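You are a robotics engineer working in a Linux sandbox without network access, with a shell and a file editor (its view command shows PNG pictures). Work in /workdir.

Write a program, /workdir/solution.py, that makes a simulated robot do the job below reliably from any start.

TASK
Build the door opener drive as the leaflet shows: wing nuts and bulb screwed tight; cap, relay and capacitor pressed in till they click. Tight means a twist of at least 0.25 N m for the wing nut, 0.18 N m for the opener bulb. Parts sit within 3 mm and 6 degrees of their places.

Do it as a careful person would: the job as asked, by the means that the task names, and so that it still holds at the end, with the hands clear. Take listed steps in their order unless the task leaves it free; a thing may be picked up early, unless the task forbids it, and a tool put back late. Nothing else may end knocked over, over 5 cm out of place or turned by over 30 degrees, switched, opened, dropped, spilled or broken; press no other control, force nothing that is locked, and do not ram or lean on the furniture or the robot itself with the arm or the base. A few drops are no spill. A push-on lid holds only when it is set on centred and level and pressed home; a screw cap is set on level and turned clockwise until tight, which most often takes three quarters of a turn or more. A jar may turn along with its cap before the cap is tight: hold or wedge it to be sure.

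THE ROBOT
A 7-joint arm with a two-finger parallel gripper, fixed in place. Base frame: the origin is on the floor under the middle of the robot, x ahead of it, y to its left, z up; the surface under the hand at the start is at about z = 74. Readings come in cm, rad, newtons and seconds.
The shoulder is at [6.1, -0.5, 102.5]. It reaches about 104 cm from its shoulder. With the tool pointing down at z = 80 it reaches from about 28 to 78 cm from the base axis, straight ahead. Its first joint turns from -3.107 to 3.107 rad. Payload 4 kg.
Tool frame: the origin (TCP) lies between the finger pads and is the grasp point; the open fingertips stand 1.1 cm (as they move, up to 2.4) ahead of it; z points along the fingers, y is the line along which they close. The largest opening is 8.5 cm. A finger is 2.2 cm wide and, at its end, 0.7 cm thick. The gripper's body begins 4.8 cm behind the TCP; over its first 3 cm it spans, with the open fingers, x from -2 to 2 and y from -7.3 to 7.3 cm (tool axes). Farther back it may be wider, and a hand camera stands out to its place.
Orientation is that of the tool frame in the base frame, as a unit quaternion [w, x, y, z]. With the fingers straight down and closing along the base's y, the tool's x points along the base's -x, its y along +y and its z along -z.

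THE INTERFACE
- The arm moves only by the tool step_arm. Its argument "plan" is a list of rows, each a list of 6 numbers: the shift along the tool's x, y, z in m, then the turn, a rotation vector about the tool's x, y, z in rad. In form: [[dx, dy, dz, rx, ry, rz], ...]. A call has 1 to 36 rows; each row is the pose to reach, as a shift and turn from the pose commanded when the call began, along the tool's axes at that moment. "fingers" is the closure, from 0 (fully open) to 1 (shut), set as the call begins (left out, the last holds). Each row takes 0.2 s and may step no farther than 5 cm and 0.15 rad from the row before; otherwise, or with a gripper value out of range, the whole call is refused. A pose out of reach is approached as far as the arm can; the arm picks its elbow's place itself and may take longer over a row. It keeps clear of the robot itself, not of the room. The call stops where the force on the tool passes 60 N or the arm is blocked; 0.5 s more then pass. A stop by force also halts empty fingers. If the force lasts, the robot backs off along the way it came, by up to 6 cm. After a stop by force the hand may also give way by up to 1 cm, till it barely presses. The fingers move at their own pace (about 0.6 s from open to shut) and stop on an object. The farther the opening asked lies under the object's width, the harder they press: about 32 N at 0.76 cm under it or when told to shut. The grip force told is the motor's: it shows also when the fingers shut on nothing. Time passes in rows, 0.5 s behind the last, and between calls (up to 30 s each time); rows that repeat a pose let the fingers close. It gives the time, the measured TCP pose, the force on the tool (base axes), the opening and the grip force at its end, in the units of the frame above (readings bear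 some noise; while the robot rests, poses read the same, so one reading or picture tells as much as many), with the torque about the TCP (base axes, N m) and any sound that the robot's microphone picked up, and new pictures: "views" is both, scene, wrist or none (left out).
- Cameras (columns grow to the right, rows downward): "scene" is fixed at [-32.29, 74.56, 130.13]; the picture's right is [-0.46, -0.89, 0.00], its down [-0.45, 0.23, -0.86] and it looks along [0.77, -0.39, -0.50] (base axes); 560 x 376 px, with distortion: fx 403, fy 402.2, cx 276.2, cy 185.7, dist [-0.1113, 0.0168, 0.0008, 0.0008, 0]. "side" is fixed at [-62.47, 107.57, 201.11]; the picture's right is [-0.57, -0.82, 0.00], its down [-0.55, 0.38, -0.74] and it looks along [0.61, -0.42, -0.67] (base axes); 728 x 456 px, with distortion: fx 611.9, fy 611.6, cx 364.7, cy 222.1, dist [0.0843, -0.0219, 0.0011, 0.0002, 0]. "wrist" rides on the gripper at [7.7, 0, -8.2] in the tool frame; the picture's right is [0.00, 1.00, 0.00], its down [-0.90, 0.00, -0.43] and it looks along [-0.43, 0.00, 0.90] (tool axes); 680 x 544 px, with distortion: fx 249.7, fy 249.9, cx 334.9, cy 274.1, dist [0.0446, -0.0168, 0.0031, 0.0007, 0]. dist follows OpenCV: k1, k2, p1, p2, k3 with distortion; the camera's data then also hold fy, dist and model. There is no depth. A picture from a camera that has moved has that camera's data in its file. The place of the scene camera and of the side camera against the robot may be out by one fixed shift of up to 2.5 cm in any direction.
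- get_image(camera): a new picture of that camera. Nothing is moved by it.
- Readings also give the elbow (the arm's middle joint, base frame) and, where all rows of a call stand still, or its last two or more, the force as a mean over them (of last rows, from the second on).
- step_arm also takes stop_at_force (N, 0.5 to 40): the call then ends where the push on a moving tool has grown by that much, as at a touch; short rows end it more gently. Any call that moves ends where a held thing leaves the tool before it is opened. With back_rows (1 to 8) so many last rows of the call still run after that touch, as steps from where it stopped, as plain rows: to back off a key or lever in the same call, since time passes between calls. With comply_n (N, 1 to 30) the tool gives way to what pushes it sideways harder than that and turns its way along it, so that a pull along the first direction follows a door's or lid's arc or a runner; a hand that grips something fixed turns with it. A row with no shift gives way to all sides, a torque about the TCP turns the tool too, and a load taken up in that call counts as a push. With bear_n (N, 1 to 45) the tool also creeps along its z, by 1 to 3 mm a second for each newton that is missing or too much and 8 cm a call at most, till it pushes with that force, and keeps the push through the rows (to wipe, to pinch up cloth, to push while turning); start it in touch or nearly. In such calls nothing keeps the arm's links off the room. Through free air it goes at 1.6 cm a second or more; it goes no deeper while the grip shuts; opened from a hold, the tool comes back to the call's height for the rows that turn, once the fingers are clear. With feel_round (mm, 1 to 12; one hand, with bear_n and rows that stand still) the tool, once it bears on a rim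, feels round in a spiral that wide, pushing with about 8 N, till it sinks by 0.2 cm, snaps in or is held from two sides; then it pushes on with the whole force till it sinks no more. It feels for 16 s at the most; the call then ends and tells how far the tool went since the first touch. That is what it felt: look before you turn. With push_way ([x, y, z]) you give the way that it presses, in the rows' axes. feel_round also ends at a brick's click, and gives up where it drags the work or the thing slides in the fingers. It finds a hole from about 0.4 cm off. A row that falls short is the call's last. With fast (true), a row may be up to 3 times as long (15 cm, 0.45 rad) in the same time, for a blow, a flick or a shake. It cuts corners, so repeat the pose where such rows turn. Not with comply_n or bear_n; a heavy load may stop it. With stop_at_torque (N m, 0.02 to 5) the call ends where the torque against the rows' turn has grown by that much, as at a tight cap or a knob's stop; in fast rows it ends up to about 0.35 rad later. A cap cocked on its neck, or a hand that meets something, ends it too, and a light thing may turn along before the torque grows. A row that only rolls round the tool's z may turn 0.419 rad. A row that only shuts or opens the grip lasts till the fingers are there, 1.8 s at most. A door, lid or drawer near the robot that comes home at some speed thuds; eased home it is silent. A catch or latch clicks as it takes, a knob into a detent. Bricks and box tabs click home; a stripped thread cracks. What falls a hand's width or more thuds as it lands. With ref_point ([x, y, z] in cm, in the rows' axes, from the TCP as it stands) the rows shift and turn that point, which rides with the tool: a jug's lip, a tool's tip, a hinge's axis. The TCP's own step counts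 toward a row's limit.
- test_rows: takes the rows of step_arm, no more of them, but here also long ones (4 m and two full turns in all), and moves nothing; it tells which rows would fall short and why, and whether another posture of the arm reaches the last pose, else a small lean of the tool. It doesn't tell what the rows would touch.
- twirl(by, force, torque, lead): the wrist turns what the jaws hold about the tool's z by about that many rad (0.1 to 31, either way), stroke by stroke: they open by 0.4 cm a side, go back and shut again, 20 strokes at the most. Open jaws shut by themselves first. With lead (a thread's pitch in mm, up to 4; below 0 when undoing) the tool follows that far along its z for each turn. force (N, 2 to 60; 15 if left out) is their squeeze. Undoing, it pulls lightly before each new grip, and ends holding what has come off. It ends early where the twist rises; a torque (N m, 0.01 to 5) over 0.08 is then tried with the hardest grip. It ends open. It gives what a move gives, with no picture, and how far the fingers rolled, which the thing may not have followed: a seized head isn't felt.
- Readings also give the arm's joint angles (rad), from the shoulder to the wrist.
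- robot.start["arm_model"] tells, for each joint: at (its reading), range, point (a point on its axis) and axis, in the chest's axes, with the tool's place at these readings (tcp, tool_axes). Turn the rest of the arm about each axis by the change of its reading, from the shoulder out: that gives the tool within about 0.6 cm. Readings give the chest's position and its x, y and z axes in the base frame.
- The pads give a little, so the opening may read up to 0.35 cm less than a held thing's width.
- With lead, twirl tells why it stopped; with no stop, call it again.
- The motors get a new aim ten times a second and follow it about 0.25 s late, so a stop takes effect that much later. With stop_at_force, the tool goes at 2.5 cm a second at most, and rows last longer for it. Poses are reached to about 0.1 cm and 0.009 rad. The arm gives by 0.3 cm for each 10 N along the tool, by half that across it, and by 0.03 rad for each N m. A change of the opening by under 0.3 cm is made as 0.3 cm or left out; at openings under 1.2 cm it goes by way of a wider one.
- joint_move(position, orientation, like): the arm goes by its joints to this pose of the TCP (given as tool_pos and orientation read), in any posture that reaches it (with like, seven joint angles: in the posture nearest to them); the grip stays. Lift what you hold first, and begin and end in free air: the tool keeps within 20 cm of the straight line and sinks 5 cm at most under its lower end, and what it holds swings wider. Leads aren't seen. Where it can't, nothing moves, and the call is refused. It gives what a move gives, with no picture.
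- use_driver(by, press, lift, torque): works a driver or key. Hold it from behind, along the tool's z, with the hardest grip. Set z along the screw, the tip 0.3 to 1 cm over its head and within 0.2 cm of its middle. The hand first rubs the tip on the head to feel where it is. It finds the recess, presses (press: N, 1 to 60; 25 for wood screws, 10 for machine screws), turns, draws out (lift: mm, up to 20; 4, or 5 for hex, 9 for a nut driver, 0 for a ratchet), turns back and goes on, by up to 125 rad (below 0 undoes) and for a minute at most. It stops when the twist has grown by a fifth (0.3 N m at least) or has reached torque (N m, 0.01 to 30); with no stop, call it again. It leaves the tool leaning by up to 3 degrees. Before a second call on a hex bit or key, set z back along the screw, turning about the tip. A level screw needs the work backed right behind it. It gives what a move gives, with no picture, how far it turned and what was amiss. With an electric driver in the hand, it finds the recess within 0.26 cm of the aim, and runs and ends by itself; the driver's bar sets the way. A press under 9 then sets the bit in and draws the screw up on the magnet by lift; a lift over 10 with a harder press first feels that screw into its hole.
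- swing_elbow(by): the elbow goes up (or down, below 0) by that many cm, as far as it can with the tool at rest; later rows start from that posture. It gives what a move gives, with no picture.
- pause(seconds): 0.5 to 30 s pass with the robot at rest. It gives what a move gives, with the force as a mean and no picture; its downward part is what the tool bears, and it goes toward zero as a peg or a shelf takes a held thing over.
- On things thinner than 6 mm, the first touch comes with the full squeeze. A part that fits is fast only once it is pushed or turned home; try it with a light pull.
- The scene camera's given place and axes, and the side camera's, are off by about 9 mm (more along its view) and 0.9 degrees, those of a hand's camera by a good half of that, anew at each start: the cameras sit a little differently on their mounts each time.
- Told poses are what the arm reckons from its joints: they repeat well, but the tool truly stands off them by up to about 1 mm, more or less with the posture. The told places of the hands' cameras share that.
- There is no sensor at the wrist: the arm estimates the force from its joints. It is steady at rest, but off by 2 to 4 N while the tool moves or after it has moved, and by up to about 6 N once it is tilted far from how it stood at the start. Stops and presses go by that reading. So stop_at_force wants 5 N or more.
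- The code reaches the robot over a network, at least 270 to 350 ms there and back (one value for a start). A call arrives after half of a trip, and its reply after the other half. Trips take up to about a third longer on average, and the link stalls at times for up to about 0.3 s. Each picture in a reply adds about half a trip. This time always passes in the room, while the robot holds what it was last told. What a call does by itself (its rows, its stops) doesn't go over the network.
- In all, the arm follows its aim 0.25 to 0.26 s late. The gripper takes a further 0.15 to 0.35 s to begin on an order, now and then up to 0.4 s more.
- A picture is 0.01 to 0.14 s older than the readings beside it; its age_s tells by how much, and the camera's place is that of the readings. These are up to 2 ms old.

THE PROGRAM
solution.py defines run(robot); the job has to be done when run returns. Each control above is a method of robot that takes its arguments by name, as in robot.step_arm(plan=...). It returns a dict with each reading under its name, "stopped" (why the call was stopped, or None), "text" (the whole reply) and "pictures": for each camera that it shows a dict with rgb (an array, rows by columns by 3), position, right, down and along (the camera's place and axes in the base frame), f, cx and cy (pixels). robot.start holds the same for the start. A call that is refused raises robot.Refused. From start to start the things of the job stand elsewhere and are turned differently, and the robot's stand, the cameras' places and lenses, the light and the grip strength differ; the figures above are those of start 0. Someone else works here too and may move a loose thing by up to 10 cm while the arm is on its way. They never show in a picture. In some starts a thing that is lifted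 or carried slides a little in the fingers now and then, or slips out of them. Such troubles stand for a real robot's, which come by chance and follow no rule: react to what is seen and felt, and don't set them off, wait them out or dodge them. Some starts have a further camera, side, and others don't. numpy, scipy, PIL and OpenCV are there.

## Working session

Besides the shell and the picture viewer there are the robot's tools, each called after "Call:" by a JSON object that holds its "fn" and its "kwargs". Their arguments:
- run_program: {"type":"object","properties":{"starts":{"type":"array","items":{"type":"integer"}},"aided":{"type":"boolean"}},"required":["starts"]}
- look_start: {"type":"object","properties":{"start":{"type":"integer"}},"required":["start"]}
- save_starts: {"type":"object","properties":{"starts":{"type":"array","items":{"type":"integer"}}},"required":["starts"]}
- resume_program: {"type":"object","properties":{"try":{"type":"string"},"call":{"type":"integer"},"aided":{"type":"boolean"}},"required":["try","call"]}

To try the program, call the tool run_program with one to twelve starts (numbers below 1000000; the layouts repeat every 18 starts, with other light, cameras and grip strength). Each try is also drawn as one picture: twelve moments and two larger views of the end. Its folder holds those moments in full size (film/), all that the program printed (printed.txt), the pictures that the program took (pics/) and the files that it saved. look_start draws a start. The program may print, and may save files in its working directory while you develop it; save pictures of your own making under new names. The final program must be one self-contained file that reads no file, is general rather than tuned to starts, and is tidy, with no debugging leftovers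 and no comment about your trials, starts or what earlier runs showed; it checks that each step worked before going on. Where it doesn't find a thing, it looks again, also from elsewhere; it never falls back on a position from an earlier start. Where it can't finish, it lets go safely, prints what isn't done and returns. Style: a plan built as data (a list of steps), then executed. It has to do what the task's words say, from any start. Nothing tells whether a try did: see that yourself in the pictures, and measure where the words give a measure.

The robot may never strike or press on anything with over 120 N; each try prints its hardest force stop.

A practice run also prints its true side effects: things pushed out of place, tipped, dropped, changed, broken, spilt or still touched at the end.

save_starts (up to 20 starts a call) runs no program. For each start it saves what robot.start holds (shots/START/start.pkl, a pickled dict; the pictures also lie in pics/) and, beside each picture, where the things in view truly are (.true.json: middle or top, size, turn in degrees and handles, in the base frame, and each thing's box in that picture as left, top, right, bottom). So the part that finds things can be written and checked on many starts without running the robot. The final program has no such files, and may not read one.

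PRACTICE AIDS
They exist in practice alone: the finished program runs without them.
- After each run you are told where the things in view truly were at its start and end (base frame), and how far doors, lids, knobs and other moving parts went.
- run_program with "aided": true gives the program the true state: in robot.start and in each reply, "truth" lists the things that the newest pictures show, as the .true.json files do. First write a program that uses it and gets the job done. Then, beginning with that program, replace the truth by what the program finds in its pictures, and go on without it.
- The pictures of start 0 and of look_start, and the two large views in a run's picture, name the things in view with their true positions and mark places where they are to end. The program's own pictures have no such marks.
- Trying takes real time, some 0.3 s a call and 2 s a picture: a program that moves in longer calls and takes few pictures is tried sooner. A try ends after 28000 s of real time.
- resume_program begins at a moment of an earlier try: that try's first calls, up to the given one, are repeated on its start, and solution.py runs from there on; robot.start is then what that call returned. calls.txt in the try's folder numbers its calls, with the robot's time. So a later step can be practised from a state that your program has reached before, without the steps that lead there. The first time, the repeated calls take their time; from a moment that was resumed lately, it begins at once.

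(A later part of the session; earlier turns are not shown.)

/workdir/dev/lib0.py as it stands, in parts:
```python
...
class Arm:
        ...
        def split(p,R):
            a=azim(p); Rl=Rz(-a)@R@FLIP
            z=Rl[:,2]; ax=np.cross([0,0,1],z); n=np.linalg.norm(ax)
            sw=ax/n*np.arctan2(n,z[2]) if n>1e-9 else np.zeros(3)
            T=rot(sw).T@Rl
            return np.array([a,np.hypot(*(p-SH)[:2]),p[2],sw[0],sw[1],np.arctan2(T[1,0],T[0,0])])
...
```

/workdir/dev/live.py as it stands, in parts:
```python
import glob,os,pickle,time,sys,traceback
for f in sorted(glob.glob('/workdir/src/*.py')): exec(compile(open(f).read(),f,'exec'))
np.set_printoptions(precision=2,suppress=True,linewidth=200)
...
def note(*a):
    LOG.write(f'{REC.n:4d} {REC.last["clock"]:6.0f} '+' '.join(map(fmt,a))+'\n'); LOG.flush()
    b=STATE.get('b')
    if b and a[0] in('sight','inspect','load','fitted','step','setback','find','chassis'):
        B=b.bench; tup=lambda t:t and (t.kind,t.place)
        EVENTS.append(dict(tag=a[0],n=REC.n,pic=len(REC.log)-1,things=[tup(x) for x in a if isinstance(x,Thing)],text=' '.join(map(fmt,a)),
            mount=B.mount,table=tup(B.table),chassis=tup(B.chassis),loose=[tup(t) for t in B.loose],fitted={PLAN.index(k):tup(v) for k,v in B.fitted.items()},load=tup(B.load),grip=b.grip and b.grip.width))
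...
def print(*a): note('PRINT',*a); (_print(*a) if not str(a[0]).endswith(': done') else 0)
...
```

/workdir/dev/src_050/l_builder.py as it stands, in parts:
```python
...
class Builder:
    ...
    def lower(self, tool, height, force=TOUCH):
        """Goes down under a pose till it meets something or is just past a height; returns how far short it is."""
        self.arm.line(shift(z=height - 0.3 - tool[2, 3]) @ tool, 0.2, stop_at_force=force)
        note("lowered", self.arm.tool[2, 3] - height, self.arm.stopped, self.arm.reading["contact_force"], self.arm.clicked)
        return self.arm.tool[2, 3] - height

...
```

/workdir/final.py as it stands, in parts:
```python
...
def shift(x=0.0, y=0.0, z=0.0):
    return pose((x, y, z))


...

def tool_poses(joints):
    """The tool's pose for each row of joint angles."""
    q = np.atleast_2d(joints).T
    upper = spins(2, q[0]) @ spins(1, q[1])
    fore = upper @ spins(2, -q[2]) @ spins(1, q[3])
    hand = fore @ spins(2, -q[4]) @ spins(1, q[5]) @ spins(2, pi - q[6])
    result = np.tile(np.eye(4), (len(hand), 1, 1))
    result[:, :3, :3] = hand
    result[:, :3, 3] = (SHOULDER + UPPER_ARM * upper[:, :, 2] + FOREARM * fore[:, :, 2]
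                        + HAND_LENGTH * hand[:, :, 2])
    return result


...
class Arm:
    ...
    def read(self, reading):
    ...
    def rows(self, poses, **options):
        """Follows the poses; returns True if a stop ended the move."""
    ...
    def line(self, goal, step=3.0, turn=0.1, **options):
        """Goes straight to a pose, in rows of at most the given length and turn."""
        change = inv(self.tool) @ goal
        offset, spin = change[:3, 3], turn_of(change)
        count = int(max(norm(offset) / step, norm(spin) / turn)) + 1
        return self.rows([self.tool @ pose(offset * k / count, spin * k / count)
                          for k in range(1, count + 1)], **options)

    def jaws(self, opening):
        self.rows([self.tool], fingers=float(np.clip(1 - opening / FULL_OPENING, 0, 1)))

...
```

```bash
cd /workdir && cat src/i_bench.py
```

```text
# --------------------------------------------------------------------------- knowing where things are

# Pictures to take, in the chassis's frame: the point looked at, the camera's place, and the
# directions (in degrees) in which the picture's top may lie.
OVERVIEWS = [((x, y), (0.9 * x, y - 2, 36), (-90, 90))
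             for x, y in ((0, -5), (30, -10), (42, 2), (28, 18), (-28, 16), (-32, -6))]
LEAFLET_VIEWS = [((x, 24), (x, 6, 38), (90,)) for x in (-12, 12)]
CLOSE_VIEWS = [((0, 0), (0, -14, 25), (-90,)), ((0, 0), (-10, -2, 27), (180,)),
               ((0, 0), (0, 3, 27), (90,)), ((0, 0), (10, -2, 27), (0,))]
FURTHER_VIEWS = [((x, y), (0.9 * x, y - 8, 32), (90,)) for x, y in ((36, 30), (54, -4), (0, 14), (-36, 30), (-52, -4))]

# What lies about, the most striking first, so that the plainer things are sought among fewer.
INVENTORY = ["board", "gear", "bulb", "capacitor", "relay", "cap", "bearing", "bearing", "bridge", "jig", "stand",
             "sprocket", "nut", "nut", "spacer"]
STUCK = 0.4  # how far short of its seat a part has to stop to count as stuck
SEAT_MATCH = 0.45  # the least merit with which a lost part is believed to be at its seat
CHASSIS_MATCH = 0.5  # the least share of the chassis's outline that has to be seen where it is expected


class Bench:
    """What is known about the things on the table, and the moving and looking that it comes from."""

    def __init__(self, arm):
        self.arm = arm
        pictures, hand = arm.reading["pictures"], Thing(hand_outline(arm.opening), arm.tool)
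        self.first_views = [View(picture, hand=hand) for picture in pictures.values()]
        self.lens = inv(arm.tool) @ View(pictures["wrist"]).told
        self.mount = np.eye(4)
        self.table = self.chassis = None
        self.loose = []
        self.fitted = {}  # by step, in the chassis's frame
        self.load = None  # in the tool's frame
        self.baseline = []  # close views of the chassis before the step, each with the pose that it had
        self.doubted = []  # things that were not there at a closer look

    def built(self, but=None):
        """The chassis and the parts in it."""
        parts = [Thing("floor", np.eye(4)), *(part for step, part in self.fitted.items() if step != but)]
        return [self.chassis, *(part.carried(self.chassis.place) for part in parts)] if self.chassis else []

    def things(self, but=None):
        return self.built(but) + [thing for thing in self.loose if thing is not but]

    def spare(self, step):
        """The loose parts that a step may use."""
        return [thing for thing in self.loose if thing.kind == step.kind]

    def lacks(self, step):
        """Whether a part of the step's kind has been lost."""
        return len(self.spare(step)) < sum(other.kind == step.kind and other not in self.fitted for other in PLAN)

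    def seat(self, step):
        """The pose to which the hand has to bring a step's part."""
        shafts = [part for part in self.fitted.values() if part.kind == "shaft" and step.kind in KEYED]
        keyed = about_z(yaw_of(shafts[0].place) if shafts else 0)
        return self.chassis.place @ shift(*step.spot, step.set_down) @ keyed

    def held(self):
        return [self.load.carried(self.arm.tool)] if self.load else []

    def obstacles(self, but=None, leeway=0.0):
        return Obstacles(self.table, self.things(but), leeway)

    def travel(self, goal, like):
        """Takes the hand, and what it holds, to a pose and to the posture nearest to the given one."""
        arm, obstacles = self.arm, self.obstacles()
        posture = nearest_posture(goal, like)
        near = posture is not None and abs(posture - arm.joints).max() < 0.5
        if not (near and obstacles.clear(between(arm.tool, goal, 12), arm.opening, self.load, 0.5)):
            top, way = route(obstacles, arm.tool, arm.joints, goal, like, arm.opening, self.load)
            if top is not None:
                arm.line(top)
            for joints in way:
                arm.swing(joints)
        if arm.line(goal):
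            raise Setback(f"the arm was stopped: {arm.stopped}")

    def look(self):
        """A view from where the hand is, with its colours taken against the table's."""
        arm = self.arm
        arm.rows([arm.tool], views="wrist")
        view = View(arm.reading["pictures"]["wrist"], self.mount, Thing(hand_outline(arm.opening), arm.tool))
        self.balance(view)
        return view

    def balance(self, view):
        bare = view.colours[::4, ::4][view.cover(self.things() + self.held(), self.table)[::4, ::4] > 0]
        if len(bare):
            view.colours -= np.median(bare, axis=0)

    def look_from(self, tools):
        """A view from the handiest of some poses of the hand, or None if it can be in none of them."""
        arm, obstacles = self.arm, self.obstacles()
        options = [(strain(joints)[0] + 0.15 * abs(joints - arm.joints).sum(), tool, joints) for tool in tools
                   if norm(wrist_of(tool)) < 70.5 and obstacles.slack(tool, arm.opening, self.load) > 2
                   for joints in postures(tool)]
        if not options:
            return None
        self.travel(*min(options, key=first)[1:])
        return self.look()

    def look_at(self, target, eye, sides=circle(12)):
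        """A view of a point from the eye's place, or from as near to it as the arm gets."""
        for at in eye + np.arange(0, 45, 2)[:, None] * unit((SHOULDER - eye) * (1, 1, 0)):
            cameras = [frame(at, target - at, -heading(side)) @ about_x(-0.35) for side in sides]
            view = self.look_from(cameras @ inv(self.lens))
            if view:
                return view
        raise Setback("there is no place to look from")

    def tour(self, stations, higher=0.0):
        place = self.chassis.place
        return [self.look_at(moved(place, (*target, 0)), moved(place, eye) + higher * UP,
                             yaw_of(place) + np.radians(sides)) for target, eye, sides in stations]

    def look_round(self, point, height, aside=8):
        """Views of a point from three sides."""
        toward_robot = np.arctan2(*(SHOULDER - point)[1::-1])
        for side in (0, -1.8, 1.8):
            yield self.look_at(point, point + height * UP + aside * heading(toward_robot + side))

    def table_top(self):
        return level_grid(self.table.place, (-66, 66), (1, 60))

    def ground_under(self, points):
        """The points brought down onto the table, or onto the chassis's floor where they are over it."""
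        points = np.array(points, float)
        points[..., 2] = TABLE_HEIGHT + Thing("floor", self.chassis.place).lift_at(points)
        return points

    def is_aloft(self, thing):
        return thing.bottom > self.ground_under(thing.middle)[2] + 1.2

    def layers(self, views, others, materials=tuple(COLOURS)):
        """For each view its colours, with the chassis's bare floor made to look like the table.

        A fourth channel tells which pixels count: not those of the other things' faces that have the given materials.
        """
        layers, floor = {}, Thing("floor", self.chassis.place)
        for view in views:
            free = view.cover([thing for thing in others if thing.kind != "floor"], self.table, materials)
            layers[view], inside = np.dstack([view.colours, free]), (free > 0) & view.onto(floor)
            if inside.any():
                bare = norm((view.colours - np.median(view.colours[inside], axis=0)) / (0.33, 0.22, 0.08), axis=2) < 1
                layers[view][inside & bare, :3] = COLOURS["table"][:3]
        return layers

    def table_layers(self, views):
        """Layers in which only the table counts, and what lies on it unknown."""
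        return {view: np.dstack([view.colours, view.cover(self.things(), self.table)]) for view in views}

    def memorise(self):
        """Takes close views of the chassis as it is now, to tell later what has fallen into it."""
        views = self.tour(CLOSE_VIEWS)
        for view in views:
            self.sight_chassis(view)
        self.baseline = [(self.chassis.place, view) for view in views]

    def changes(self, materials):
        """Layers of the baseline's views, taken anew, in which all that has stayed the same looks like the table."""
        layers, plane = {}, square(8, 8) + 1.5 * UP
        for surveyed, before in self.baseline:
            view = self.look_from([within_reach(self.chassis.place @ inv(surveyed) @ before.hand.place, 70.4)])
            if view:
                self.sight_chassis(view)
                layers[view] = np.dstack([view.colours, view.cover(self.things()[2:], self.table, materials)])
                same = ~view.changed(before, moved(self.chassis.place, plane), moved(surveyed, plane))
                layers[view][same, :3] = COLOURS["table"][:3]
        return layers

    def find_chassis(self, views, height=41):
        """Finds the chassis roughly in the views, then looks at the likeliest places from a height."""
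        grid, yaws = level_grid(shift(z=TABLE_HEIGHT + 1), (-30, 100), (-95, 95), 1.0), circle(72)[:36]
        scores = sum(np.maximum(pattern_scores("chassis", [view], (), grid, yaws), 0) for view in views)
        for _ in range(6):
            spot = best_cell(scores, grid, yaws)[:3, 3]
            scores[:, norm(grid - spot, axis=2) < 14] = 0
            view = self.look_at(spot, spot + height * UP)
            near = level_grid(shift(*spot), (-35, 35), (-35, 35))
            rough = shift(z=-1) @ best_cell(pattern_scores("chassis", [view], (), near, yaws), near, yaws)
            fits = [refine(Thing("chassis", rough @ about_z(turn)), [view], UNSURE, reaches=(9, 6, 4, 3, 2))
                    for turn in (0, pi)]
            merit, chassis = max(((edge_match(fit, [view]), fit) for fit in fits), key=first)
            note("chassis", merit, [edge_match(fit, [view]) for fit in fits])
            if merit > CHASSIS_MATCH:
                self.chassis = Thing("chassis", on_table(chassis.place))
                return
        raise Setback("the chassis cannot be found")

    def find_furniture(self, kind, views, grid, yaws):
        """The best match for a big thing; further views are taken where it is a poor one."""
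        for stations in ([], FURTHER_VIEWS):
            views = views + self.tour(stations)
            rough = best_cell(pattern_scores(kind, views, self.things(), grid, yaws), grid, yaws)
            thing = refine(Thing(kind, rough), views, FLAT, blockers=[self.chassis], reaches=(8, 5, 3, 2))
            note(kind, edge_match(thing, views, [self.chassis]))
            if edge_match(thing, views, [self.chassis]) > 0.35:
                break
        return thing

    def survey(self, higher):
        """Finds the chassis, calibrates the camera on it, and finds all else, looking from so much higher up."""
        self.table, self.mount = Thing("table", shift(y=-200, z=TABLE_HEIGHT)), np.eye(4)
        self.find_chassis(self.first_views, 41 + higher)
        self.table, self.loose = Thing("table", self.chassis.place @ shift(y=-20)), []
        wide_views, close_views = self.tour(OVERVIEWS + LEAFLET_VIEWS, higher), self.tour(CLOSE_VIEWS, higher)
        views = wide_views + close_views
        self.chassis, self.mount = calibrate(self.chassis, views)
        note("calibrated", [edge_match(self.chassis, [view]) for view in views])
        if min(edge_match(self.chassis, [view]) for view in close_views) < CHASSIS_MATCH:
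            raise Setback("the camera cannot be calibrated")
        self.baseline = [(self.chassis.place, view) for view in close_views]
        self.table = self.find_furniture("table", wide_views, level_grid(self.chassis.place, (-100, 100), (-45, 45)),
                                         np.radians(np.arange(-12, 13, 2)))
        self.loose = [self.find_furniture("leaflet", wide_views, level_grid(self.chassis.place, (-45, 45), (10, 50)),
                                          np.radians(np.arange(-45, 46, 2.5)))]
        missing = self.find(INVENTORY, views)
        if missing:
            self.find(missing, views + self.tour(FURTHER_VIEWS))
        for thing in list(self.loose):
            if thing.kind == "stand":
                self.loose.append(Thing("shaft", thing.place @ shift(z=0.5)))
            elif thing.kind == "bridge" and thing.place[2, 3] > TABLE_HEIGHT + 0.5:
                self.loose.append(Thing("rest", on_table(thing.place)))

    def find(self, kinds, views):
        """Searches the views for things of the given kinds on the table; returns the kinds that are not there."""
        layers, missing = self.table_layers(views), []
        for kind in kinds:
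            merit, thing = most_credible(search(kind, layers, self.things(), self.table_top()), ())
            note("find", kind, merit, thing)
            if merit < KINDS[kind].least:
                missing.append(kind)
                continue
            self.loose.append(thing)
            for view, layer in layers.items():
                layer[..., 3] *= view.cover([thing])
        return missing

    def find_again(self, step, spot):
        """Looks for a step's part that has gone from a spot, in the likeliest places first."""
        places = [self.find_in_chassis, self.find_near]
        if (abs(moved(inv(self.chassis.place), spot)[:2]) > (20, 13)).any():
            places.reverse()
        for look in (self.find_in_stand, self.find_at_seat, *places, self.find_anywhere):
            with suppress(Setback):
                if look(step, spot):
                    return
        raise Setback(f"the {step.kind} cannot be found")

    def find_in_stand(self, step, _):
        """Looks for the shaft upright in its stand."""
        stands = [thing for thing in self.loose if thing.kind == "stand" and step.kind == "shaft"]
        if not stands:
            return None
        shaft = Thing("shaft", stands[0].place @ shift(z=0.5))
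        self.loose.append(shaft)
        return self.sight(shaft, next(self.look_round(shaft.middle, 16, 10)))

    def find_at_seat(self, step, spot):
        """Looks for a step's part in its seat, where it then counts as set in, and caught above it."""
        seat, others = self.seat(step), self.things()
        if norm((spot - seat[:3, 3])[:2]) > 12:
            return None
        layers = self.layers(list(self.look_round(Thing(step.kind, seat).middle, 20, 11)), [])
        guesses = [Thing(step.kind, seat @ shift(z=height - step.set_down) @ about_z(spin))
                   for height in np.arange(step.home, step.entry + 0.3, 0.3)
                   for spin in (KINDS[step.kind].facings(UP) if step.screwed else [0])]
        thing = max(guesses, key=lambda guess: looks_of(guess, layers, others))
        level = refine(thing, layers, SEATED, blockers=others)
        fits = [(looks_of(level, layers, others), level), leaning_fit(thing, layers, others)]
        if 0.25 < fits[1][0] and fits[0][0] < max(fits[1][0], 0.65):
            fits.append(polished([fits[1][1], *free_guesses(step.kind, thing.middle, layers, others)], layers, others))
        merit, thing = most_credible(fits, self.doubted)
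        note("find", "at seat", merit, thing, [*layers][-1], [float(merit) for merit, _ in fits], (inv(seat) @ thing.place)[:3, 3])
        if merit < SEAT_MATCH:
            return None
        if thing is level and thing.place[2, 3] < seat[2, 3] + STUCK:
            self.record(step, thing, (inv(self.chassis.place) @ thing.place)[2, 3] if step.screwed else step.home)
        else:
            self.loose.append(replace(as_before(thing, level), inspected=True))
        return thing

    def find_in_chassis(self, step, _):
        """Looks for a step's part among what has changed in and round the chassis."""
        layers, others = self.changes(KINDS[step.kind].look_alikes), self.things()
        level = level_grid(self.chassis.place, (-21, 21), (-14, 14))
        if step.kind == "shaft":
            return self.follow_up(search_shaft(layers, others, self.ground_under(level)), layers)
        fits = search(step.kind, layers, others, self.ground_under(level))
        return self.follow_up(fits + search_aloft(step.kind, layers, others, level), layers)

    def find_near(self, step, spot):
        """Looks for a step's part on the table round a spot."""
        ground = np.array([*spot[:2], TABLE_HEIGHT])
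        views, grid = list(self.look_round(ground, 30)), level_grid(shift(*ground), (-18, 18), (-18, 18))
        return self.follow_up(search(step.kind, self.table_layers(views), self.things(), grid))

    def find_anywhere(self, step, _):
        """Looks for a step's part all over the table."""
        views = []
        for stations in (OVERVIEWS + LEAFLET_VIEWS, FURTHER_VIEWS):
            views += self.tour(stations)
            with suppress(Setback):
                return self.follow_up(search(step.kind, self.table_layers(views), self.things(), self.table_top()))
        return None

    def follow_up(self, fits, changes=None):
        """Inspects the most credible of some fits; returns the thing, or raises a setback if it is none."""
        merit, thing = most_credible(fits, self.doubted)
        note("find", "in chassis" if changes else "on table", merit, thing, [float(merit) for merit, _ in fits])
        if not thing or merit < 0.7 * KINDS[thing.kind].least:
            raise Setback("nothing like the part is there")
        self.loose.append(as_before(thing, Thing(thing.kind, np.eye(4))))
        return self.inspect(self.loose[-1], changes)

    def revise(self, thing, merit, seen, strictness=1.0):
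        """Puts what has been seen in the place of a loose thing; raises a setback if the match is too poor."""
        self.loose.remove(thing)
        if merit < strictness * KINDS[thing.kind].least:
            self.doubt(thing)
            raise Setback(f"the {thing.kind} is not where it was thought to be")
        self.loose.append(as_before(seen, thing))
        return self.loose[-1]

    def inspect(self, thing, changes=None):
        """Looks closely at a loose thing from three sides to tell how it lies; returns it as it is.

        Layers of changes, where there are such, tell more by their colours than the new views do.
        """
        others, ground = self.things(thing), self.ground_under(thing.middle)
        traits, views = KINDS[thing.kind], list(self.look_round(thing.middle, 15 + thing.shape.radius, 9))
        layers = dict.fromkeys(views) | changes if changes else self.layers(views, others, traits.look_alikes)
        fits = [polished([thing, *free_guesses(thing.kind, thing.middle, layers, others)], layers, others)]
        if not changes and not self.is_aloft(thing):
            layers = self.layers(views, others)
        fits += [settle(lying_at(thing.kind, ground, [up]), layers, others, 1.6) for up in traits.rests]
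        fits.append(settle([thing], layers, others, 1.2))
        if changes:  # shadows count among them, and draw a fit by colours aside
            for up in traits.rests:
                fits += combed(lying_at(thing.kind, ground, [up]), layers, others)
            fits = by_outline(fits, layers, others)
        merit, seen = most_credible(fits, self.doubted)
        note("inspect", thing.kind, merit, seen, views[-1], [float(merit) for merit, _ in fits[:6]])
        return self.revise(thing, merit, replace(seen, inspected=True), 0.85)

    def sight(self, thing, view):
        """Corrects a loose thing's place and turn from a close view; returns it as it is now."""
        others, traits = self.things(thing), KINDS[thing.kind]
        if thing.kind == "shaft" and tilt_of(thing.place) < 0.3:
            seen = thing
            for stand in others:
                if stand.kind == "stand" and distance(stand.place, thing.place) < 2:
                    found = refine(stand, [view], FLAT, blockers=[thing], reaches=(9, 6, 4, 2))
                    seen = thing.carried(found.place @ inv(stand.place))
            seen = shaft_as_seen(seen, view, others)
            merit = edge_match(seen, [view], others) + 0.15  # its sides mirror what is round it
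        else:
            layers = self.layers([view], [] if self.is_aloft(thing) else others)
            merit, seen = settle([thing], layers, others, 1.2)
            if traits.spread == FLAT:
                guesses = [thing.turned(turn) for turn in traits.facings(thing.place[2, :3])]
                merit, seen = max((merit + 0.02, seen), settle(guesses, layers, others, 1.6), key=first)
            if thing.kind in KEYED and tilt_of(seen.place) < 0.1:
                seen = refine(best_spin(seen, [view], others), [view], FLAT, blockers=others, reaches=(2, 1.5))
            elif thing.views and (thing.inspected or traits.spread != FLAT or tilt_of(thing.place) > 1):
                # One view tells little about a lean, so earlier ones count too unless this one speaks against them.
                unmoved = refine(thing, [view, *thing.views], traits.spread, blockers=others)
                unmoved = refine(unmoved, [view], SLID, blockers=others, reaches=(2, 1.5))
                match = edge_match(unmoved, [view], others)
                if match > 0.9 * edge_match(seen, [view], others):
                    merit, seen = max(merit, 0.6 * match), unmoved
        note("sight", thing.kind, merit, seen, view)
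        return self.revise(thing, merit, seen, 0.6 if thing.inspected and norm(seen.middle - thing.middle) < 0.4 else 1)

    def sight_chassis(self, view):
        """Corrects the chassis's pose from a view; finds it anew and raises a setback if it has gone."""
        blockers = self.built()[2:] + self.held()
        chassis = refine(self.chassis, [view], FLAT, blockers=blockers)
        merit = edge_match(chassis, [view], blockers)
        note("chassis", merit, (inv(self.chassis.place) @ chassis.place)[:2, 3], np.degrees(yaw_of(inv(self.chassis.place) @ chassis.place)))
        if merit < 0.3:
            spot = self.chassis.place[:3, 3]
            self.find_chassis([self.look_at(spot, spot + 41 * UP)])
            raise Setback("the chassis has been moved")
        self.chassis = chassis

    def sight_load(self, view):
        """Corrects the pose of the thing in the fingers from a view; returns whether it is seen there."""
        tool = self.arm.tool
        pads = tool @ shift(z=fingertip(self.arm.opening) - 0.5)
        seen = in_hand_as_seen(self.held()[0], view, pads)
        note("load", edge_match(seen, [view]), seen, view, inv(pads) @ seen.place @ inv(self.held()[0].place) @ pads)
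        if not is_there(seen, view, 0.5):
            return False
        self.load = seen.carried(inv(tool))
        return True

    def record(self, step, part, height):
        """Takes a step's part to be in its seat at some height, and checks that by sight."""
        self.fitted[step] = Thing(step.kind, spun_like(shift(*step.spot, height), inv(self.chassis.place) @ part.place))
        self.sight_fitted(step)

    def doubt(self, thing):
        self.doubted.append(replace(thing, views=()))

    def unfit(self, step):
        """Takes a step's part to be lost, though it was thought to be in its seat."""
        self.doubt(self.fitted.pop(step).carried(self.chassis.place))

    def take_as_upside_down(self, step):
        """Counts a part in its seat among the loose ones again, as standing on its head."""
        thing = self.fitted.pop(step).carried(self.chassis.place)
        self.loose.append(replace(thing.turned(pi, thing.place[:3, 0]), inspected=True))

    def sight_fitted(self, step):
        """Measures a part in its seat, from more sides if need be; raises a setback if it is not there."""
        point = self.fitted[step].carried(self.chassis.place).middle
        for view in itertools.chain([self.look()], self.look_round(point, 22)):
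            self.sight_chassis(view)
            for earlier, part in self.fitted.items():
                if part.kind == "shaft" and step.spot == BOSS and step.kind != "cap":
                    shaft = shaft_as_seen(part.carried(self.chassis.place), view, self.built(earlier))
                    self.fitted[earlier] = shaft.carried(inv(self.chassis.place))
                    note("shaft", shaft)
            thing, others = self.fitted[step].carried(self.chassis.place), self.built(step)
            if step.kind == "nut":
                thing = best_spin(thing, [view], others)
            if step.kind != "shaft":
                thing = refine(thing, [view], SEATED, blockers=others, reaches=(2, 1.5, 1.5))
            note("fitted", step, edge_match(thing, [view], others), thing, view, (inv(self.chassis.place) @ thing.place)[:3, 3] - (*step.spot, step.home))
            if is_there(thing, view, 0.68, others):
                self.fitted[step] = thing.carried(inv(self.chassis.place))
                return
        self.unfit(step)
        raise Setback(f"the {step.kind} is not seen in its seat")
```

```bash
cd /workdir && cat src/cc_kinds.py
```

```text
# ------------------------------------------------------------------------------- the kinds of things

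# How far a first guess may be off, as shifts along and turns about x, y and z.
FLAT = (1, 1, 0, 0, 0, 0.2)  # for a thing that stands on the table
SLID = (1, 1, 0, 0, 0, 0.02)  # for one whose turn is known better than its place
LEVEL = (1, 1, 0.5, 0.01, 0.01, 0.2)  # for one that stands on something else
LOOSE = (1, 1, 0.5, 0.15, 0.15, 0.2)  # for one that may lean on something
FREE = (1, 1, 1, 0.2, 0.2, 0.2)  # for one that may lie any way
UNSURE = (1, 1, 1, 0.02, 0.02, 0.2)  # for one that is seen before the camera is calibrated
STANDING = (0.15, 0.15, 0.05, 0.02, 0.02, 0)  # for one that stands in a hole, about its foot
SEATED = (0.05, 0.05, 0.1, 0.02, 0.02, 0.1)  # for one that has been set in
IN_HAND = (0.15, 0.03, 0.1, 0.01, 0.03, 0.02)  # for one in the fingers, in the tool's axes
BALL_IN_HAND = (0.15, 0.03, 0.1, 0.04, 0.04, 0.04)  # for one that the fingers do not set straight


def tipped(*degrees):
    """For each tilt about a thing's x, the direction in the thing that then points up."""
    return tuple((0.0, sin(radians(tilt)), cos(radians(tilt))) for tilt in degrees)


@dataclass(frozen=True)
class Grip:
    """A place on a thing's z axis where the pads may hold it."""
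    width: float
    height: float
    depth: float  # how far the fingertips should pass that place
    sides: int = 24  # the number of directions in which the jaws may close there
    turned: tuple = (0, 0, 0)  # takes the thing's y to the first of them
    slide: float = 0.7  # how far the pads' middles may be off the place
    play: float = 0.35  # by how much the jaws may close farther than the width


@dataclass
class Kind:
    """How a kind of thing is found and held."""
    material: str  # the colour that gives it away
    size: float  # of a blob of that colour
    height: float  # of that blob
    rests: tuple  # the directions in it that may point up, the usual one first
    grips: tuple = ()  # those to fit it with
    other_grips: tuple = ()  # those that only serve to move it about
    folds: int = 0  # how many ways it fits in a turn about its z; 0 if it is round
    yaws: int = 24  # how many ways of facing are tried in a full turn
    spread: tuple = FLAT
    least: float = 0.5  # the least merit of a match that is believed
    clarity: float = 0.45  # how much of its outline a close view usually shows
    rights: tuple = (0, 17)  # tilts, in degrees, from which it falls back onto its foot
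    steady: int = 4  # how many of its rests are steady enough to put it down in

    @property
    def look_alikes(self):
        """The materials that may be taken for its own."""
        return [self.material, "hole", *ALIKE.get(self.material, [])]

    def facings(self, up):
        """The turns about the vertical that look different."""
        if abs(up[2]) < 0.999:
            return circle(self.yaws)
        return circle(self.yaws)[:self.yaws // self.folds if self.folds else 1]


KEYED = ("gear", "sprocket")  # these sit on the shaft's hexagon
LIKE_ENDED = ("spacer", "bridge", "relay")  # these look the same upside down
ACROSS, ENDWISE = (0, 0, pi / 2), (pi / 2, 0, 0)

KINDS = {
    "jig": Kind("wood", 7, 0.8, tipped(0), folds=1, yaws=48),
    "stand": Kind("wood", 5, 4.5, tipped(0), folds=4),
    "shaft": Kind("steel", 3, 1.0, tipped(90, 0), (Grip(1.14, 9.6, 1.1, 6), Grip(1.25, 8.0, 0.35, 6, ACROSS)),
                  (Grip(1.25, 6.0, 0.25, 36),), folds=6, yaws=48, clarity=0.5, rights=(), steady=1),
    "bridge": Kind("steel", 5, 1.3, tipped(0, 90), (Grip(3.56, 0.4, 0.75, 2),), folds=2, yaws=48, spread=LEVEL,
                   least=0.6, clarity=0.7, rights=(0, 17, 62, -62), steady=1),
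    "board": Kind("green", 7, 1.5, ((-0.088, 0.992, -0.092), *tipped(-84, 65, 0)),
                  (Grip(6.05, 6.55, 0.4, 2, ACROSS, 1.05),), (Grip(6.97, 3.485, 0.4, 2, ENDWISE),),
                  folds=1, spread=LOOSE, least=0.62, clarity=0.7, rights=(), steady=2),
    "gear": Kind("white", 6, 2.0, tipped(0, 90, 180), (Grip(2.58, 2.75, 0.55),), (Grip(6.3, 1.0, 0.7),),
                 folds=6, yaws=36, clarity=0.5),
    "bulb": Kind("white", 4.5, 2.6, tipped(80), (Grip(4.5, 6.1, 1.1),), (Grip(4.5, 6.1, 1.1, 2, (0.4, 0, 0)),),
                 clarity=0.7, rights=()),
    "capacitor": Kind("yellow", 3, 2.6, tipped(90, 0, 180), (Grip(3.4, 4.5, 1.1),), (Grip(6.2, 3.1, 0.9, 2, ENDWISE),),
                      clarity=0.65, rights=(0,)),
    "relay": Kind("blue", 3, 2.4, tipped(0, 90), (Grip(2.78, 2.1, 0.8, 4),), (Grip(2.78, 1.5, 0.8, 4),), folds=4,
                  clarity=0.65),
    "cap": Kind("red", 2, 1.3, tipped(0, 90, 180), (Grip(1.76, 1.0, 0.55),), (Grip(1.76, 0.55, 0.5),), clarity=0.6),
    "bearing": Kind("bronze", 2.7, 1.8, tipped(0, 72, 90, 180), (Grip(2.72, 1.75, 0.36),),
                    (Grip(2.72, 1.6, 0.7), Grip(1.96, 0.5, 0.45)), clarity=0.68),
    "sprocket": Kind("black", 3.5, 0.8, tipped(0, 128, 180), (Grip(2.4, 1.2, 0.5),), (Grip(4.0, 0.25, 0.5),),
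                     folds=3, yaws=36, least=0.44, rights=(0, 17, 34)),
    "spacer": Kind("black", 2.2, 1.0, tipped(0, 90), (Grip(2.2, 0.75, 0.53),), least=0.44, clarity=0.4,
                   rights=(0, 17, 34)),
    "nut": Kind("steel", 2.2, 1.0, tipped(0, 121, 180, 90), (Grip(0.39, 1.55, 0.45, 2),),
                (Grip(3.76, 1.35, 0.6, 2, ACROSS), Grip(1.78, 0.45, 0.3, 2)), folds=2, clarity=0.4,
                rights=(0, 17, 34, 44), steady=3),
}
```

```bash
cd /workdir && cat > solution.py <<'EOF'
import glob
for f in sorted(glob.glob('/workdir/src/*.py')): exec(compile(open(f).read().replace('note(','print('),f,'exec'))
def run(robot):
    arm=Arm(robot)
    def show(tag):
        r=arm.reading
        print(tag, r['tool_pos'], r['contact_force'], r['width'], [l for l in r['text'].split('\n') if l.startswith(('heard','stopped'))], [(k['centre'],k['tilt'],k['yaw']) for k in r.get('truth',[]) if 'capac' in k['name']])
    show('start')
    arm.line(shift(z=-1.1)@arm.tool,0.2,stop_at_force=8); show('held press')
    arm.rows([arm.tool],views='wrist'); show('look')
    arm.jaws(4.6); show('open')
    arm.line(shift(z=HOVER)@arm.tool,1.2); show('rise')
    arm.rows([arm.tool],views='wrist'); show('look')
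EOF
```

```text
(no output)
```

Call:
{"fn": "resume_program", "kwargs": {"try": "055_start86", "call": 561, "aided": true}}

```text
start 86: the program ran to its end; ended at 1464 s after 5 calls; force stops 0; side effects: none; picture: runs/057_start86/film.png
truly, at the start (base frame, cm): flanged bearing middle [35.4, 20.4, 75.0], turned -66.0 degrees; flanged bearing middle [24.7, 44.4, 75.0], turned -108.0 degrees; drive shaft middle [37.8, 59.1, 80.4], turned -45.0 degrees; nylon gear middle [33.1, 51.6, 75.6], turned 125.0 degrees; shaft spacer middle [37.9, 66.5, 74.6], turned 121.0 degrees; bearing bridge middle [24.4, 63.3, 75.3], turned 45.0 degrees; chain sprocket middle [38.3, 14.5, 74.8], turned 159.0 degrees; control board middle [80.9, 19.0, 74.9], turned -62.0 degrees; wing nut middle [72.0, -5.4, 75.0], turned 31.0 degrees; wing nut middle [64.1, 16.0, 75.0], turned -46.0 degrees; shaft cap middle [47.4, 13.3, 74.8], turned 149.0 degrees; motor capacitor middle [65.2, 9.1, 75.7], turned -124.0 degrees; motor relay middle [73.3, 11.1, 75.5], turned 170.0 degrees; opener bulb middle [87.2, 0.9, 75.9], turned 104.0 degrees; opener chassis middle [48.1, 34.0, 78.6], turned -45.0 degrees
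truly, at the end (base frame, cm): flanged bearing middle [45.8, 33.7, 82.4], turned 93.0 degrees; nylon gear middle [45.7, 33.7, 78.5], turned -164.0 degrees; shaft spacer middle [45.7, 33.7, 80.7], turned 106.0 degrees; bearing bridge middle [45.7, 33.7, 82.2], turned -45.0 degrees; chain sprocket middle [45.9, 33.8, 84.3], turned 18.0 degrees; control board middle [52.7, 38.6, 77.9], turned -45.0 degrees; wing nut middle [49.8, 29.7, 83.6], turned -31.0 degrees; wing nut middle [41.6, 37.9, 83.6], turned 90.0 degrees; shaft cap middle [45.8, 33.8, 86.0], turned 20.0 degrees; motor capacitor middle [52.5, 22.2, 77.6], turned 0.0 degrees; motor relay middle [73.3, 11.1, 75.5], turned 170.0 degrees; opener bulb middle [59.6, 28.8, 79.4], turned 108.0 degrees; opener chassis middle [48.1, 34.0, 78.6], turned -45.0 degrees; leaflet middle [65.9, 57.5, 87.3], turned -63.0 degrees
start [53.07, 22.22, 80.19] [-0.7, 0.1, 2.7] 3.4 ["stopped in row 14: the force on the tool changed by as much as was asked; the commanded pose now lies on the row's line, as far along as the tool got"] [([52.5, 22.2, 77.6], 0, 0.0)]
held press [53.07, 22.22, 80.19] [0.1, -1.1, 2.0] 3.4 ["stopped in row 5: the force on the tool changed by as much as was asked; the commanded pose now lies on the row's line, as far along as the tool got"] [([52.5, 22.2, 77.6], 0, 0.0)]
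look [53.07, 22.22, 80.18] [0.3, -1.2, 2.2] 3.4 [] [([52.5, 22.2, 77.6], 0, 0.0)]
open [53.06, 22.22, 80.17] [0.7, -1.0, 1.2] 4.56 [] [([52.5, 22.2, 77.6], 0, 0.0)]
rise [53.1, 22.27, 86.72] [2.1, 0.7, -0.9] 4.56 [] [([52.5, 22.2, 77.6], 0, 0.0)]
look [53.09, 22.27, 86.66] [2.1, 0.7, -1.0] 4.56 [] [([52.5, 22.2, 77.6], 0, 0.0)]
```

```bash
cd /workdir && cat > solution.py <<'EOF'
import glob
for f in sorted(glob.glob('/workdir/src/*.py')): exec(compile(open(f).read().replace('note(','print('),f,'exec'))
def run(robot):
    arm=Arm(robot)
    def show(tag):
        r=arm.reading
        print(tag, r['tool_pos'], r['contact_force'], r['width'], [l for l in r['text'].split('\n') if l.startswith(('heard','stopped'))], [(k['centre'],k['tilt'],k['yaw']) for k in r.get('truth',[]) if 'capac' in k['name']])
    print(robot.start['text'][:900])
    show('start')
    arm.rows([arm.tool],views='wrist'); show('look')
    arm.line(shift(z=-2.8)@arm.tool,0.2,stop_at_force=32); show('press')
    print(arm.reading['text'][:900])
    arm.rows([arm.tool],views='wrist'); show('look')
    arm.line(shift(z=HOVER)@arm.tool,1.2); show('rise')
    arm.jaws(4)
    arm.rows([arm.tool],views='wrist'); show('look')
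EOF
ls runs/055_start86/pics | tail -30; cat runs/055_start86/calls.txt | tail -22
```

```text
588_wrist.json
588_wrist.png
591_wrist.json
591_wrist.png
595_wrist.json
595_wrist.png
602_wrist.json
602_wrist.png
615_wrist.json
615_wrist.png
621_wrist.json
621_wrist.png
630_wrist.json
630_wrist.png
639_wrist.json
639_wrist.png
648_wrist.json
648_wrist.png
657_wrist.json
657_wrist.png
666_wrist.json
666_wrist.png
676_wrist.json
676_wrist.png
685_wrist.json
685_wrist.png
694_wrist.json
694_wrist.png
703_wrist.json
703_wrist.png
627 1569.3 s step_arm
628 1570.9 s step_arm
629 1571.9 s step_arm
630 1573.6 s step_arm
631 1574.6 s step_arm
632 1576.0 s step_arm
633 1579.6 s step_arm
634 1581.7 s step_arm
635 1583.2 s step_arm
636 1584.2 s step_arm
637 1585.8 s step_arm
638 1586.9 s step_arm
639 1588.5 s step_arm
640 1589.6 s step_arm
641 1591.0 s step_arm
642 1594.7 s step_arm
643 1596.7 s step_arm
644 1598.2 s step_arm
645 1599.3 s step_arm
646 1600.8 s step_arm
647 1601.8 s step_arm
648 1604.2 s step_arm
```

Call:
{"fn": "resume_program", "kwargs": {"try": "055_start86", "call": 569, "aided": true}}

```text
start 86: the program ran to its end; ended at 1482 s after 6 calls; force stops 0; side effects: none; picture: runs/058_start86/film.png
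truly, at the start (base frame, cm): flanged bearing middle [35.4, 20.4, 75.0], turned -66.0 degrees; flanged bearing middle [24.7, 44.4, 75.0], turned -108.0 degrees; drive shaft middle [37.8, 59.1, 80.4], turned -45.0 degrees; nylon gear middle [33.1, 51.6, 75.6], turned 125.0 degrees; shaft spacer middle [37.9, 66.5, 74.6], turned 121.0 degrees; bearing bridge middle [24.4, 63.3, 75.3], turned 45.0 degrees; chain sprocket middle [38.3, 14.5, 74.8], turned 159.0 degrees; control board middle [80.9, 19.0, 74.9], turned -62.0 degrees; wing nut middle [72.0, -5.4, 75.0], turned 31.0 degrees; wing nut middle [64.1, 16.0, 75.0], turned -46.0 degrees; shaft cap middle [47.4, 13.3, 74.8], turned 149.0 degrees; motor capacitor middle [65.2, 9.1, 75.7], turned -124.0 degrees; motor relay middle [73.3, 11.1, 75.5], turned 170.0 degrees; opener bulb middle [87.2, 0.9, 75.9], turned 104.0 degrees; opener chassis middle [48.1, 34.0, 78.6], turned -45.0 degrees
truly, at the end (base frame, cm): flanged bearing middle [45.8, 33.7, 82.4], turned 93.0 degrees; nylon gear middle [45.7, 33.7, 78.5], turned -164.0 degrees; shaft spacer middle [45.7, 33.7, 80.7], turned 106.0 degrees; bearing bridge middle [45.7, 33.7, 82.2], turned -45.0 degrees; chain sprocket middle [45.9, 33.8, 84.3], turned 18.0 degrees; control board middle [52.7, 38.6, 77.9], turned -45.0 degrees; wing nut middle [49.8, 29.7, 83.6], turned -31.0 degrees; wing nut middle [41.6, 37.9, 83.6], turned 90.0 degrees; shaft cap middle [45.8, 33.8, 86.0], turned 20.0 degrees; motor capacitor middle [52.5, 22.2, 77.5], turned 0.0 degrees; motor relay middle [73.3, 11.1, 75.5], turned 170.0 degrees; opener bulb middle [59.6, 28.8, 79.4], turned 108.0 degrees; opener chassis middle [48.1, 34.0, 78.6], turned -45.0 degrees; leaflet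 middle [65.9, 57.5, 87.3], turned -63.0 degrees
clock: 1471.1
tool_pos: [52.37, 22.32, 84.61]
orientation: [0.006, 0.871, 0.491, 0.009]
contact_force: [0.8, -0.2, 2.8]
torque: [-0.05, 0.11, 0.06]
width: 0.0
finger_force: 24.9
joint angles: [0.436, 0.677, -0.026, 1.571, 0.035, 0.873, 0.548]
elbow: [30.09, 10.69, 135.31]
joints allow a turn about the tool's z of: [4.363, -3.316]
chest position: [-0.0, 0.02, 102.46]
chest axes: [[1.0, 0.0, 0.0], [0.0, 1.0, 0.0], [0.0, 0.0, 1.0]]
start [52.37, 22.32, 84.61] [0.8, -0.2, 2.8] 0.0 [] [([52.5, 22.2, 77.6], 0, 0.0)]
look [52.37, 22.31, 84.66] [0.6, -0.3, 2.8] 0.0 [] [([52.5, 22.2, 77.6], 0, 0.0)]
press [52.37, 22.27, 83.02] [-5.8, -2.4, 19.4] 0.0 ['heard: snap'] [([52.5, 22.2, 77.5], 1, 0.0)]
clock: 1475.9
tool_pos: [52.37, 22.27, 83.02]
orientation: [0.007, 0.871, 0.491, 0.009]
contact_force: [-5.8, -2.4, 19.4]
torque: [-0.19, 0.2, -0.08]
width: 0.0
finger_force: 21.1
joint angles: [0.436, 0.703, -0.024, 1.583, 0.04, 0.836, 0.545]
elbow: [30.9, 11.0, 134.61]
joints allow a turn about the tool's z of: [4.538, -3.316]
chest position: [-0.04, -0.0, 102.46]
chest axes: [[1.0, 0.0, 0.0004], [0.0, 1.0, 0.0002], [-0.0004, -0.0002, 1.0]]
heard: snap
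look [52.37, 22.27, 83.02] [-5.7, -2.5, 19.7] 0.0 [] [([52.5, 22.2, 77.5], 1, 0.0)]
rise [52.36, 22.24, 88.4] [0.1, -0.2, -0.3] 0.0 [] [([52.5, 22.2, 77.5], 0, 0.0)]
look [52.37, 22.24, 88.37] [0.2, -0.2, -0.3] 4.0 [] [([52.5, 22.2, 77.5], 0, 0.0)]
```

```bash
cd /workdir && cat > solution.py <<'EOF'
def run(robot):
    print(robot.start['text'][:1500])
    print(robot.start.get('stopped'))
EOF
```

```text
(no output)
```

Call:
{"fn": "resume_program", "kwargs": {"try": "055_start86", "call": 570, "aided": true}}

```text
start 86: the program ran to its end; ended at 1475 s after 0 calls; force stops 0; side effects: do capacitor is still touched; picture: runs/059_start86/film.png
truly, at the start (base frame, cm): flanged bearing middle [35.4, 20.4, 75.0], turned -66.0 degrees; flanged bearing middle [24.7, 44.4, 75.0], turned -108.0 degrees; drive shaft middle [37.8, 59.1, 80.4], turned -45.0 degrees; nylon gear middle [33.1, 51.6, 75.6], turned 125.0 degrees; shaft spacer middle [37.9, 66.5, 74.6], turned 121.0 degrees; bearing bridge middle [24.4, 63.3, 75.3], turned 45.0 degrees; chain sprocket middle [38.3, 14.5, 74.8], turned 159.0 degrees; control board middle [80.9, 19.0, 74.9], turned -62.0 degrees; wing nut middle [72.0, -5.4, 75.0], turned 31.0 degrees; wing nut middle [64.1, 16.0, 75.0], turned -46.0 degrees; shaft cap middle [47.4, 13.3, 74.8], turned 149.0 degrees; motor capacitor middle [65.2, 9.1, 75.7], turned -124.0 degrees; motor relay middle [73.3, 11.1, 75.5], turned 170.0 degrees; opener bulb middle [87.2, 0.9, 75.9], turned 104.0 degrees; opener chassis middle [48.1, 34.0, 78.6], turned -45.0 degrees
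truly, at the end (base frame, cm): flanged bearing middle [45.8, 33.7, 82.4], turned 93.0 degrees; nylon gear middle [45.7, 33.7, 78.5], turned -164.0 degrees; shaft spacer middle [45.7, 33.7, 80.7], turned 106.0 degrees; bearing bridge middle [45.7, 33.7, 82.2], turned -45.0 degrees; chain sprocket middle [45.9, 33.8, 84.3], turned 18.0 degrees; control board middle [52.7, 38.6, 77.9], turned -45.0 degrees; wing nut middle [49.8, 29.7, 83.6], turned -31.0 degrees; wing nut middle [41.6, 37.9, 83.6], turned 90.0 degrees; shaft cap middle [45.8, 33.8, 86.0], turned 20.0 degrees; motor capacitor middle [52.5, 22.2, 77.5], turned 0.0 degrees; motor relay middle [73.3, 11.1, 75.5], turned 170.0 degrees; opener bulb middle [59.6, 28.8, 79.4], turned 108.0 degrees; opener chassis middle [48.1, 34.0, 78.6], turned -45.0 degrees; leaflet middle [65.9, 57.5, 87.3], turned -63.0 degrees
clock: 1474.9
tool_pos: [52.41, 22.25, 82.95]
orientation: [0.007, 0.871, 0.491, 0.01]
contact_force: [-4.8, -2.0, 20.6]
torque: [-0.13, 0.2, -0.03]
width: 0.0
finger_force: 20.9
joint angles: [0.436, 0.703, -0.026, 1.585, 0.038, 0.833, 0.545]
elbow: [30.89, 10.99, 134.61]
joints allow a turn about the tool's z of: [4.538, -3.316]
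chest position: [-0.04, -0.0, 102.46]
chest axes: [[1.0, 0.0, 0.0004], [0.0, 1.0, 0.0002], [-0.0004, -0.0002, 1.0]]
None
```

```bash
cd /workdir && for d in runs/04[5-9]_* runs/050_*; do [ -f $d/trace.txt ] && grep -H "stop_at_force': 32" $d/trace.txt | cut -c1-210; done | head -60
```

```text
(no output)
```

```bash
cd /workdir && cat runs/*/log.txt 2>/dev/null | grep -c "has not clicked"; grep -l "has not clicked" runs/*/printed.txt; for d in runs/04[7-9]_* runs/050_*; do [ -f $d/log.txt ] && (echo $d; awk '/step (cap|capacitor|relay)$/{p=1} /step (board|bulb)/{p=0} p' $d/log.txt | grep -E "lowered|heard|step|>>" | cut -c1-130); done | head -150
```

```text
18
runs/032_start24/printed.txt
runs/034_start11/printed.txt
runs/036_start0/printed.txt
runs/037_start0/printed.txt
runs/037_start3/printed.txt
runs/055_start86/printed.txt
runs/047_start100003
 350    917 step cap
 365    954 lowered 0.10 None [-1.3  0.3  7.9] False
 366    956   >> heard: snap
 366    956 lowered 0.55 None [-3.2 -2.5 22.9] True
 501   1289 step capacitor
 530   1357 lowered 0.11 STOP [-1.2  1.5  3.3] False
 531   1358   >> heard: snap
 531   1358 lowered 0.66 STOP [0.4 1.6 0.6] True
 534   1363 step relay
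 558   1431 lowered 0.40 STOP [-1.4  1.9  2.7] False
 559   1433   >> heard: snap
 559   1433 lowered 0.61 None [-3.3 -4.1 21. ] True
runs/047_start57
 354    927 step cap
 368    956 lowered 0.07 None [ 1.3 -0.8  6.7] False
 369    959   >> heard: snap
 369    959 lowered 0.74 STOP [ 0.6 -1.7  1.1] True
 500   1308 step capacitor
 555   1464 lowered 0.01 None [-3.4 -0.8  5.7] False
 556   1465   >> heard: snap
 556   1465 lowered 0.69 STOP [-4.  -0.7  0.9] True
 559   1470 step relay
 583   1529 lowered -0.01 None [-0.3 -1.7  6.3] False
 584   1532   >> heard: snap
 584   1532 lowered 0.69 STOP [ 0.9  0.7 -1.2] True
runs/047_start58
 344    934 step cap
 359    972 lowered 0.08 None [ 1.1 -0.1  9. ] False
 360    974   >> heard: snap
 360    974 lowered 0.69 None [ 0.1 -2.8 23.5] True
 503   1337 step capacitor
 555   1494 lowered 0.03 None [ 1.5 -0.2  8.2] False
 556   1496   >> heard: snap
 556   1496 lowered 0.71 STOP [2.6 0.3 1.6] True
 559   1501 step relay
 573   1538 lowered 0.11 STOP [ 0.5 -0.2  2.5] False
 574   1541   >> heard: snap
 574   1541 lowered 0.68 None [-1.2 -5.  20.5] True
runs/047_start59
 377    998 step cap
 391   1036 lowered 0.11 None [0.5 0.5 7.9] False
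 392   1038   >> heard: snap
 392   1038 lowered 0.41 None [ 0.9  0.3 17.5] True
 559   1485 step capacitor
 583   1560 lowered 0.05 None [ 1.2 -0.7  5.5] False
 584   1562   >> heard: snap
 584   1562 lowered 0.68 STOP [ 1.   1.4 -1.1] True
 587   1567 step relay
 611   1628 lowered 0.01 None [ 0.4 -0.7  7.3] False
 612   1630   >> heard: snap
 612   1630 lowered 0.65 None [-3.  -5.5 26.7] True
runs/048_start11
 388   1027 step cap
 402   1068 lowered 0.12 None [-0.3 -1.2  8.4] False
 403   1070   >> heard: snap
 403   1070 lowered 0.40 None [-0.9 -2.3 18.6] True
 561   1507 step capacitor
 607   1639 lowered -0.02 None [-1.  -0.2  4.3] False
 608   1641   >> heard: snap
 608   1641 lowered 0.68 STOP [-0.1  0.3 -1.6] True
 611   1646 step relay
 651   1743 lowered 0.07 None [-0.4 -2.4  6.6] False
 652   1745   >> heard: snap
 652   1745 lowered 0.68 None [-3.9 -7.8 25.9] True
runs/048_start14
 355    968 step cap
 370   1015 lowered 0.03 None [-1.2 -0.6  6. ] False
 371   1017   >> heard: snap
 371   1017 lowered 0.66 None [-3.9 -4.3 22.1] True
 527   1423 step capacitor
 555   1494 lowered 0.00 None [-1.  -0.9  5.6] False
 556   1496   >> heard: snap
 556   1496 lowered 0.71 STOP [-1.1 -0.5 -0.3] True
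 559   1501 step relay
 573   1528 lowered -0.02 None [-0.8 -0.8  5.7] False
 574   1530   >> heard: snap
 574   1530 lowered 0.72 STOP [-0.7  0.8 -0.6] True
runs/048_start30
 413   1077 step cap
 427   1109 lowered 0.06 None [-1.2 -0.1  7. ] False
 428   1111   >> heard: snap
 428   1111 lowered 0.41 None [-3.7 -2.1 21.5] True
 582   1538 step capacitor
 634   1674 lowered 0.08 STOP [-3.4  1.1  2.9] False
 635   1676   >> heard: snap
 635   1676 lowered 0.68 STOP [-3.5 -0.2 -0.5] True
 638   1681 step relay
 653   1710 lowered 0.00 None [-1.9 -0.7  8.2] False
 654   1712   >> heard: snap
 654   1712 lowered 0.68 None [-4.4 -6.8 27.3] True
runs/048_start4
 349    915 step cap
 364    954 lowered 0.05 None [-1.1 -0.1  3.7] False
 365    957   >> heard: snap
 365    957 lowered 0.67 STOP [-0.3  1.9  1.3] True
 499   1306 step capacitor
 550   1458 lowered -0.04 None [-3.   1.1  6.5] False
 551   1460   >> heard: snap
 551   1460 lowered 0.70 STOP [-2.   1.5  1.5] True
 554   1464 step relay
 606   1597 lowered 0.05 None [-2.2 -0.2  3.1] False
 607   1599   >> heard: snap
 607   1599 lowered 0.69 STOP [-2.8  0.5  0.8] True
runs/049_start60
 470   1246 step cap
 484   1279   >> heard: thud, thud
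 585   1614 lowered 0.08 None [-2.6  1.1  6.7] False
 586   1616   >> heard: snap
 586   1616 lowered 0.62 None [-5.8 -2.7 20.8] True
runs/049_start61
 771   2440 step cap
 995   3242 lowered 0.08 None [ 0.5 -1.2  8.8] False
 996   3244   >> heard: snap
 996   3244 lowered 0.70 None [-2.8 -4.7 24.9] True
runs/049_start62
runs/049_start63
 589   1577 step cap
 696   2012   >> the held thing left the tool; the commanded pose is now the measured one
runs/050_start61
runs/050_start62
 602   1809 step cap
 790   2506   >> the held thing left the tool; the commanded pose is now the measured one
runs/050_start63
 491   1268 step cap
 609   1622 lowered 0.03 None [-0.5 -1.7  8.1] False
 610   1624   >> heard: snap
 610   1624 lowered 0.70 STOP [ 0.3 -1.6  3.6] True
```

```bash
cd /workdir && cat > solution.py <<'EOF'
import glob
for f in sorted(glob.glob('/workdir/src/*.py')): exec(compile(open(f).read().replace('note(','print('),f,'exec'))
def run(robot):
    arm=Arm(robot)
    def show(tag):
        r=arm.reading
        print(tag, r['tool_pos'], r['contact_force'], r['width'], [l[:70] for l in r['text'].split('\n') if l.startswith(('heard','stopped'))], [(k['centre'],k['tilt'],k['yaw']) for k in r.get('truth',[]) if 'capac' in k['name']])
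    show('start')
    arm.line(shift(z=HOVER)@arm.tool,1.2); show('rise')
    arm.jaws(4.8); show('open')
    arm.rows([arm.tool],views='wrist'); show('look')
    print([k for k in arm.reading['truth'] if 'capac' in k['name']])
    top=arm.tool.copy()
    goal=top.copy(); goal[:3,3]=(52.48,22.2,80.6)
    arm.line(goal,0.5,stop_at_force=10); show('down')
    arm.jaws(0); show('grip')
    for k in range(4):
        arm.line(shift(z=0.3)@arm.tool,0.1); show('pull')
        arm.rows([arm.tool]*3,views='wrist'); show('look')
EOF
```

```text
(no output)
```

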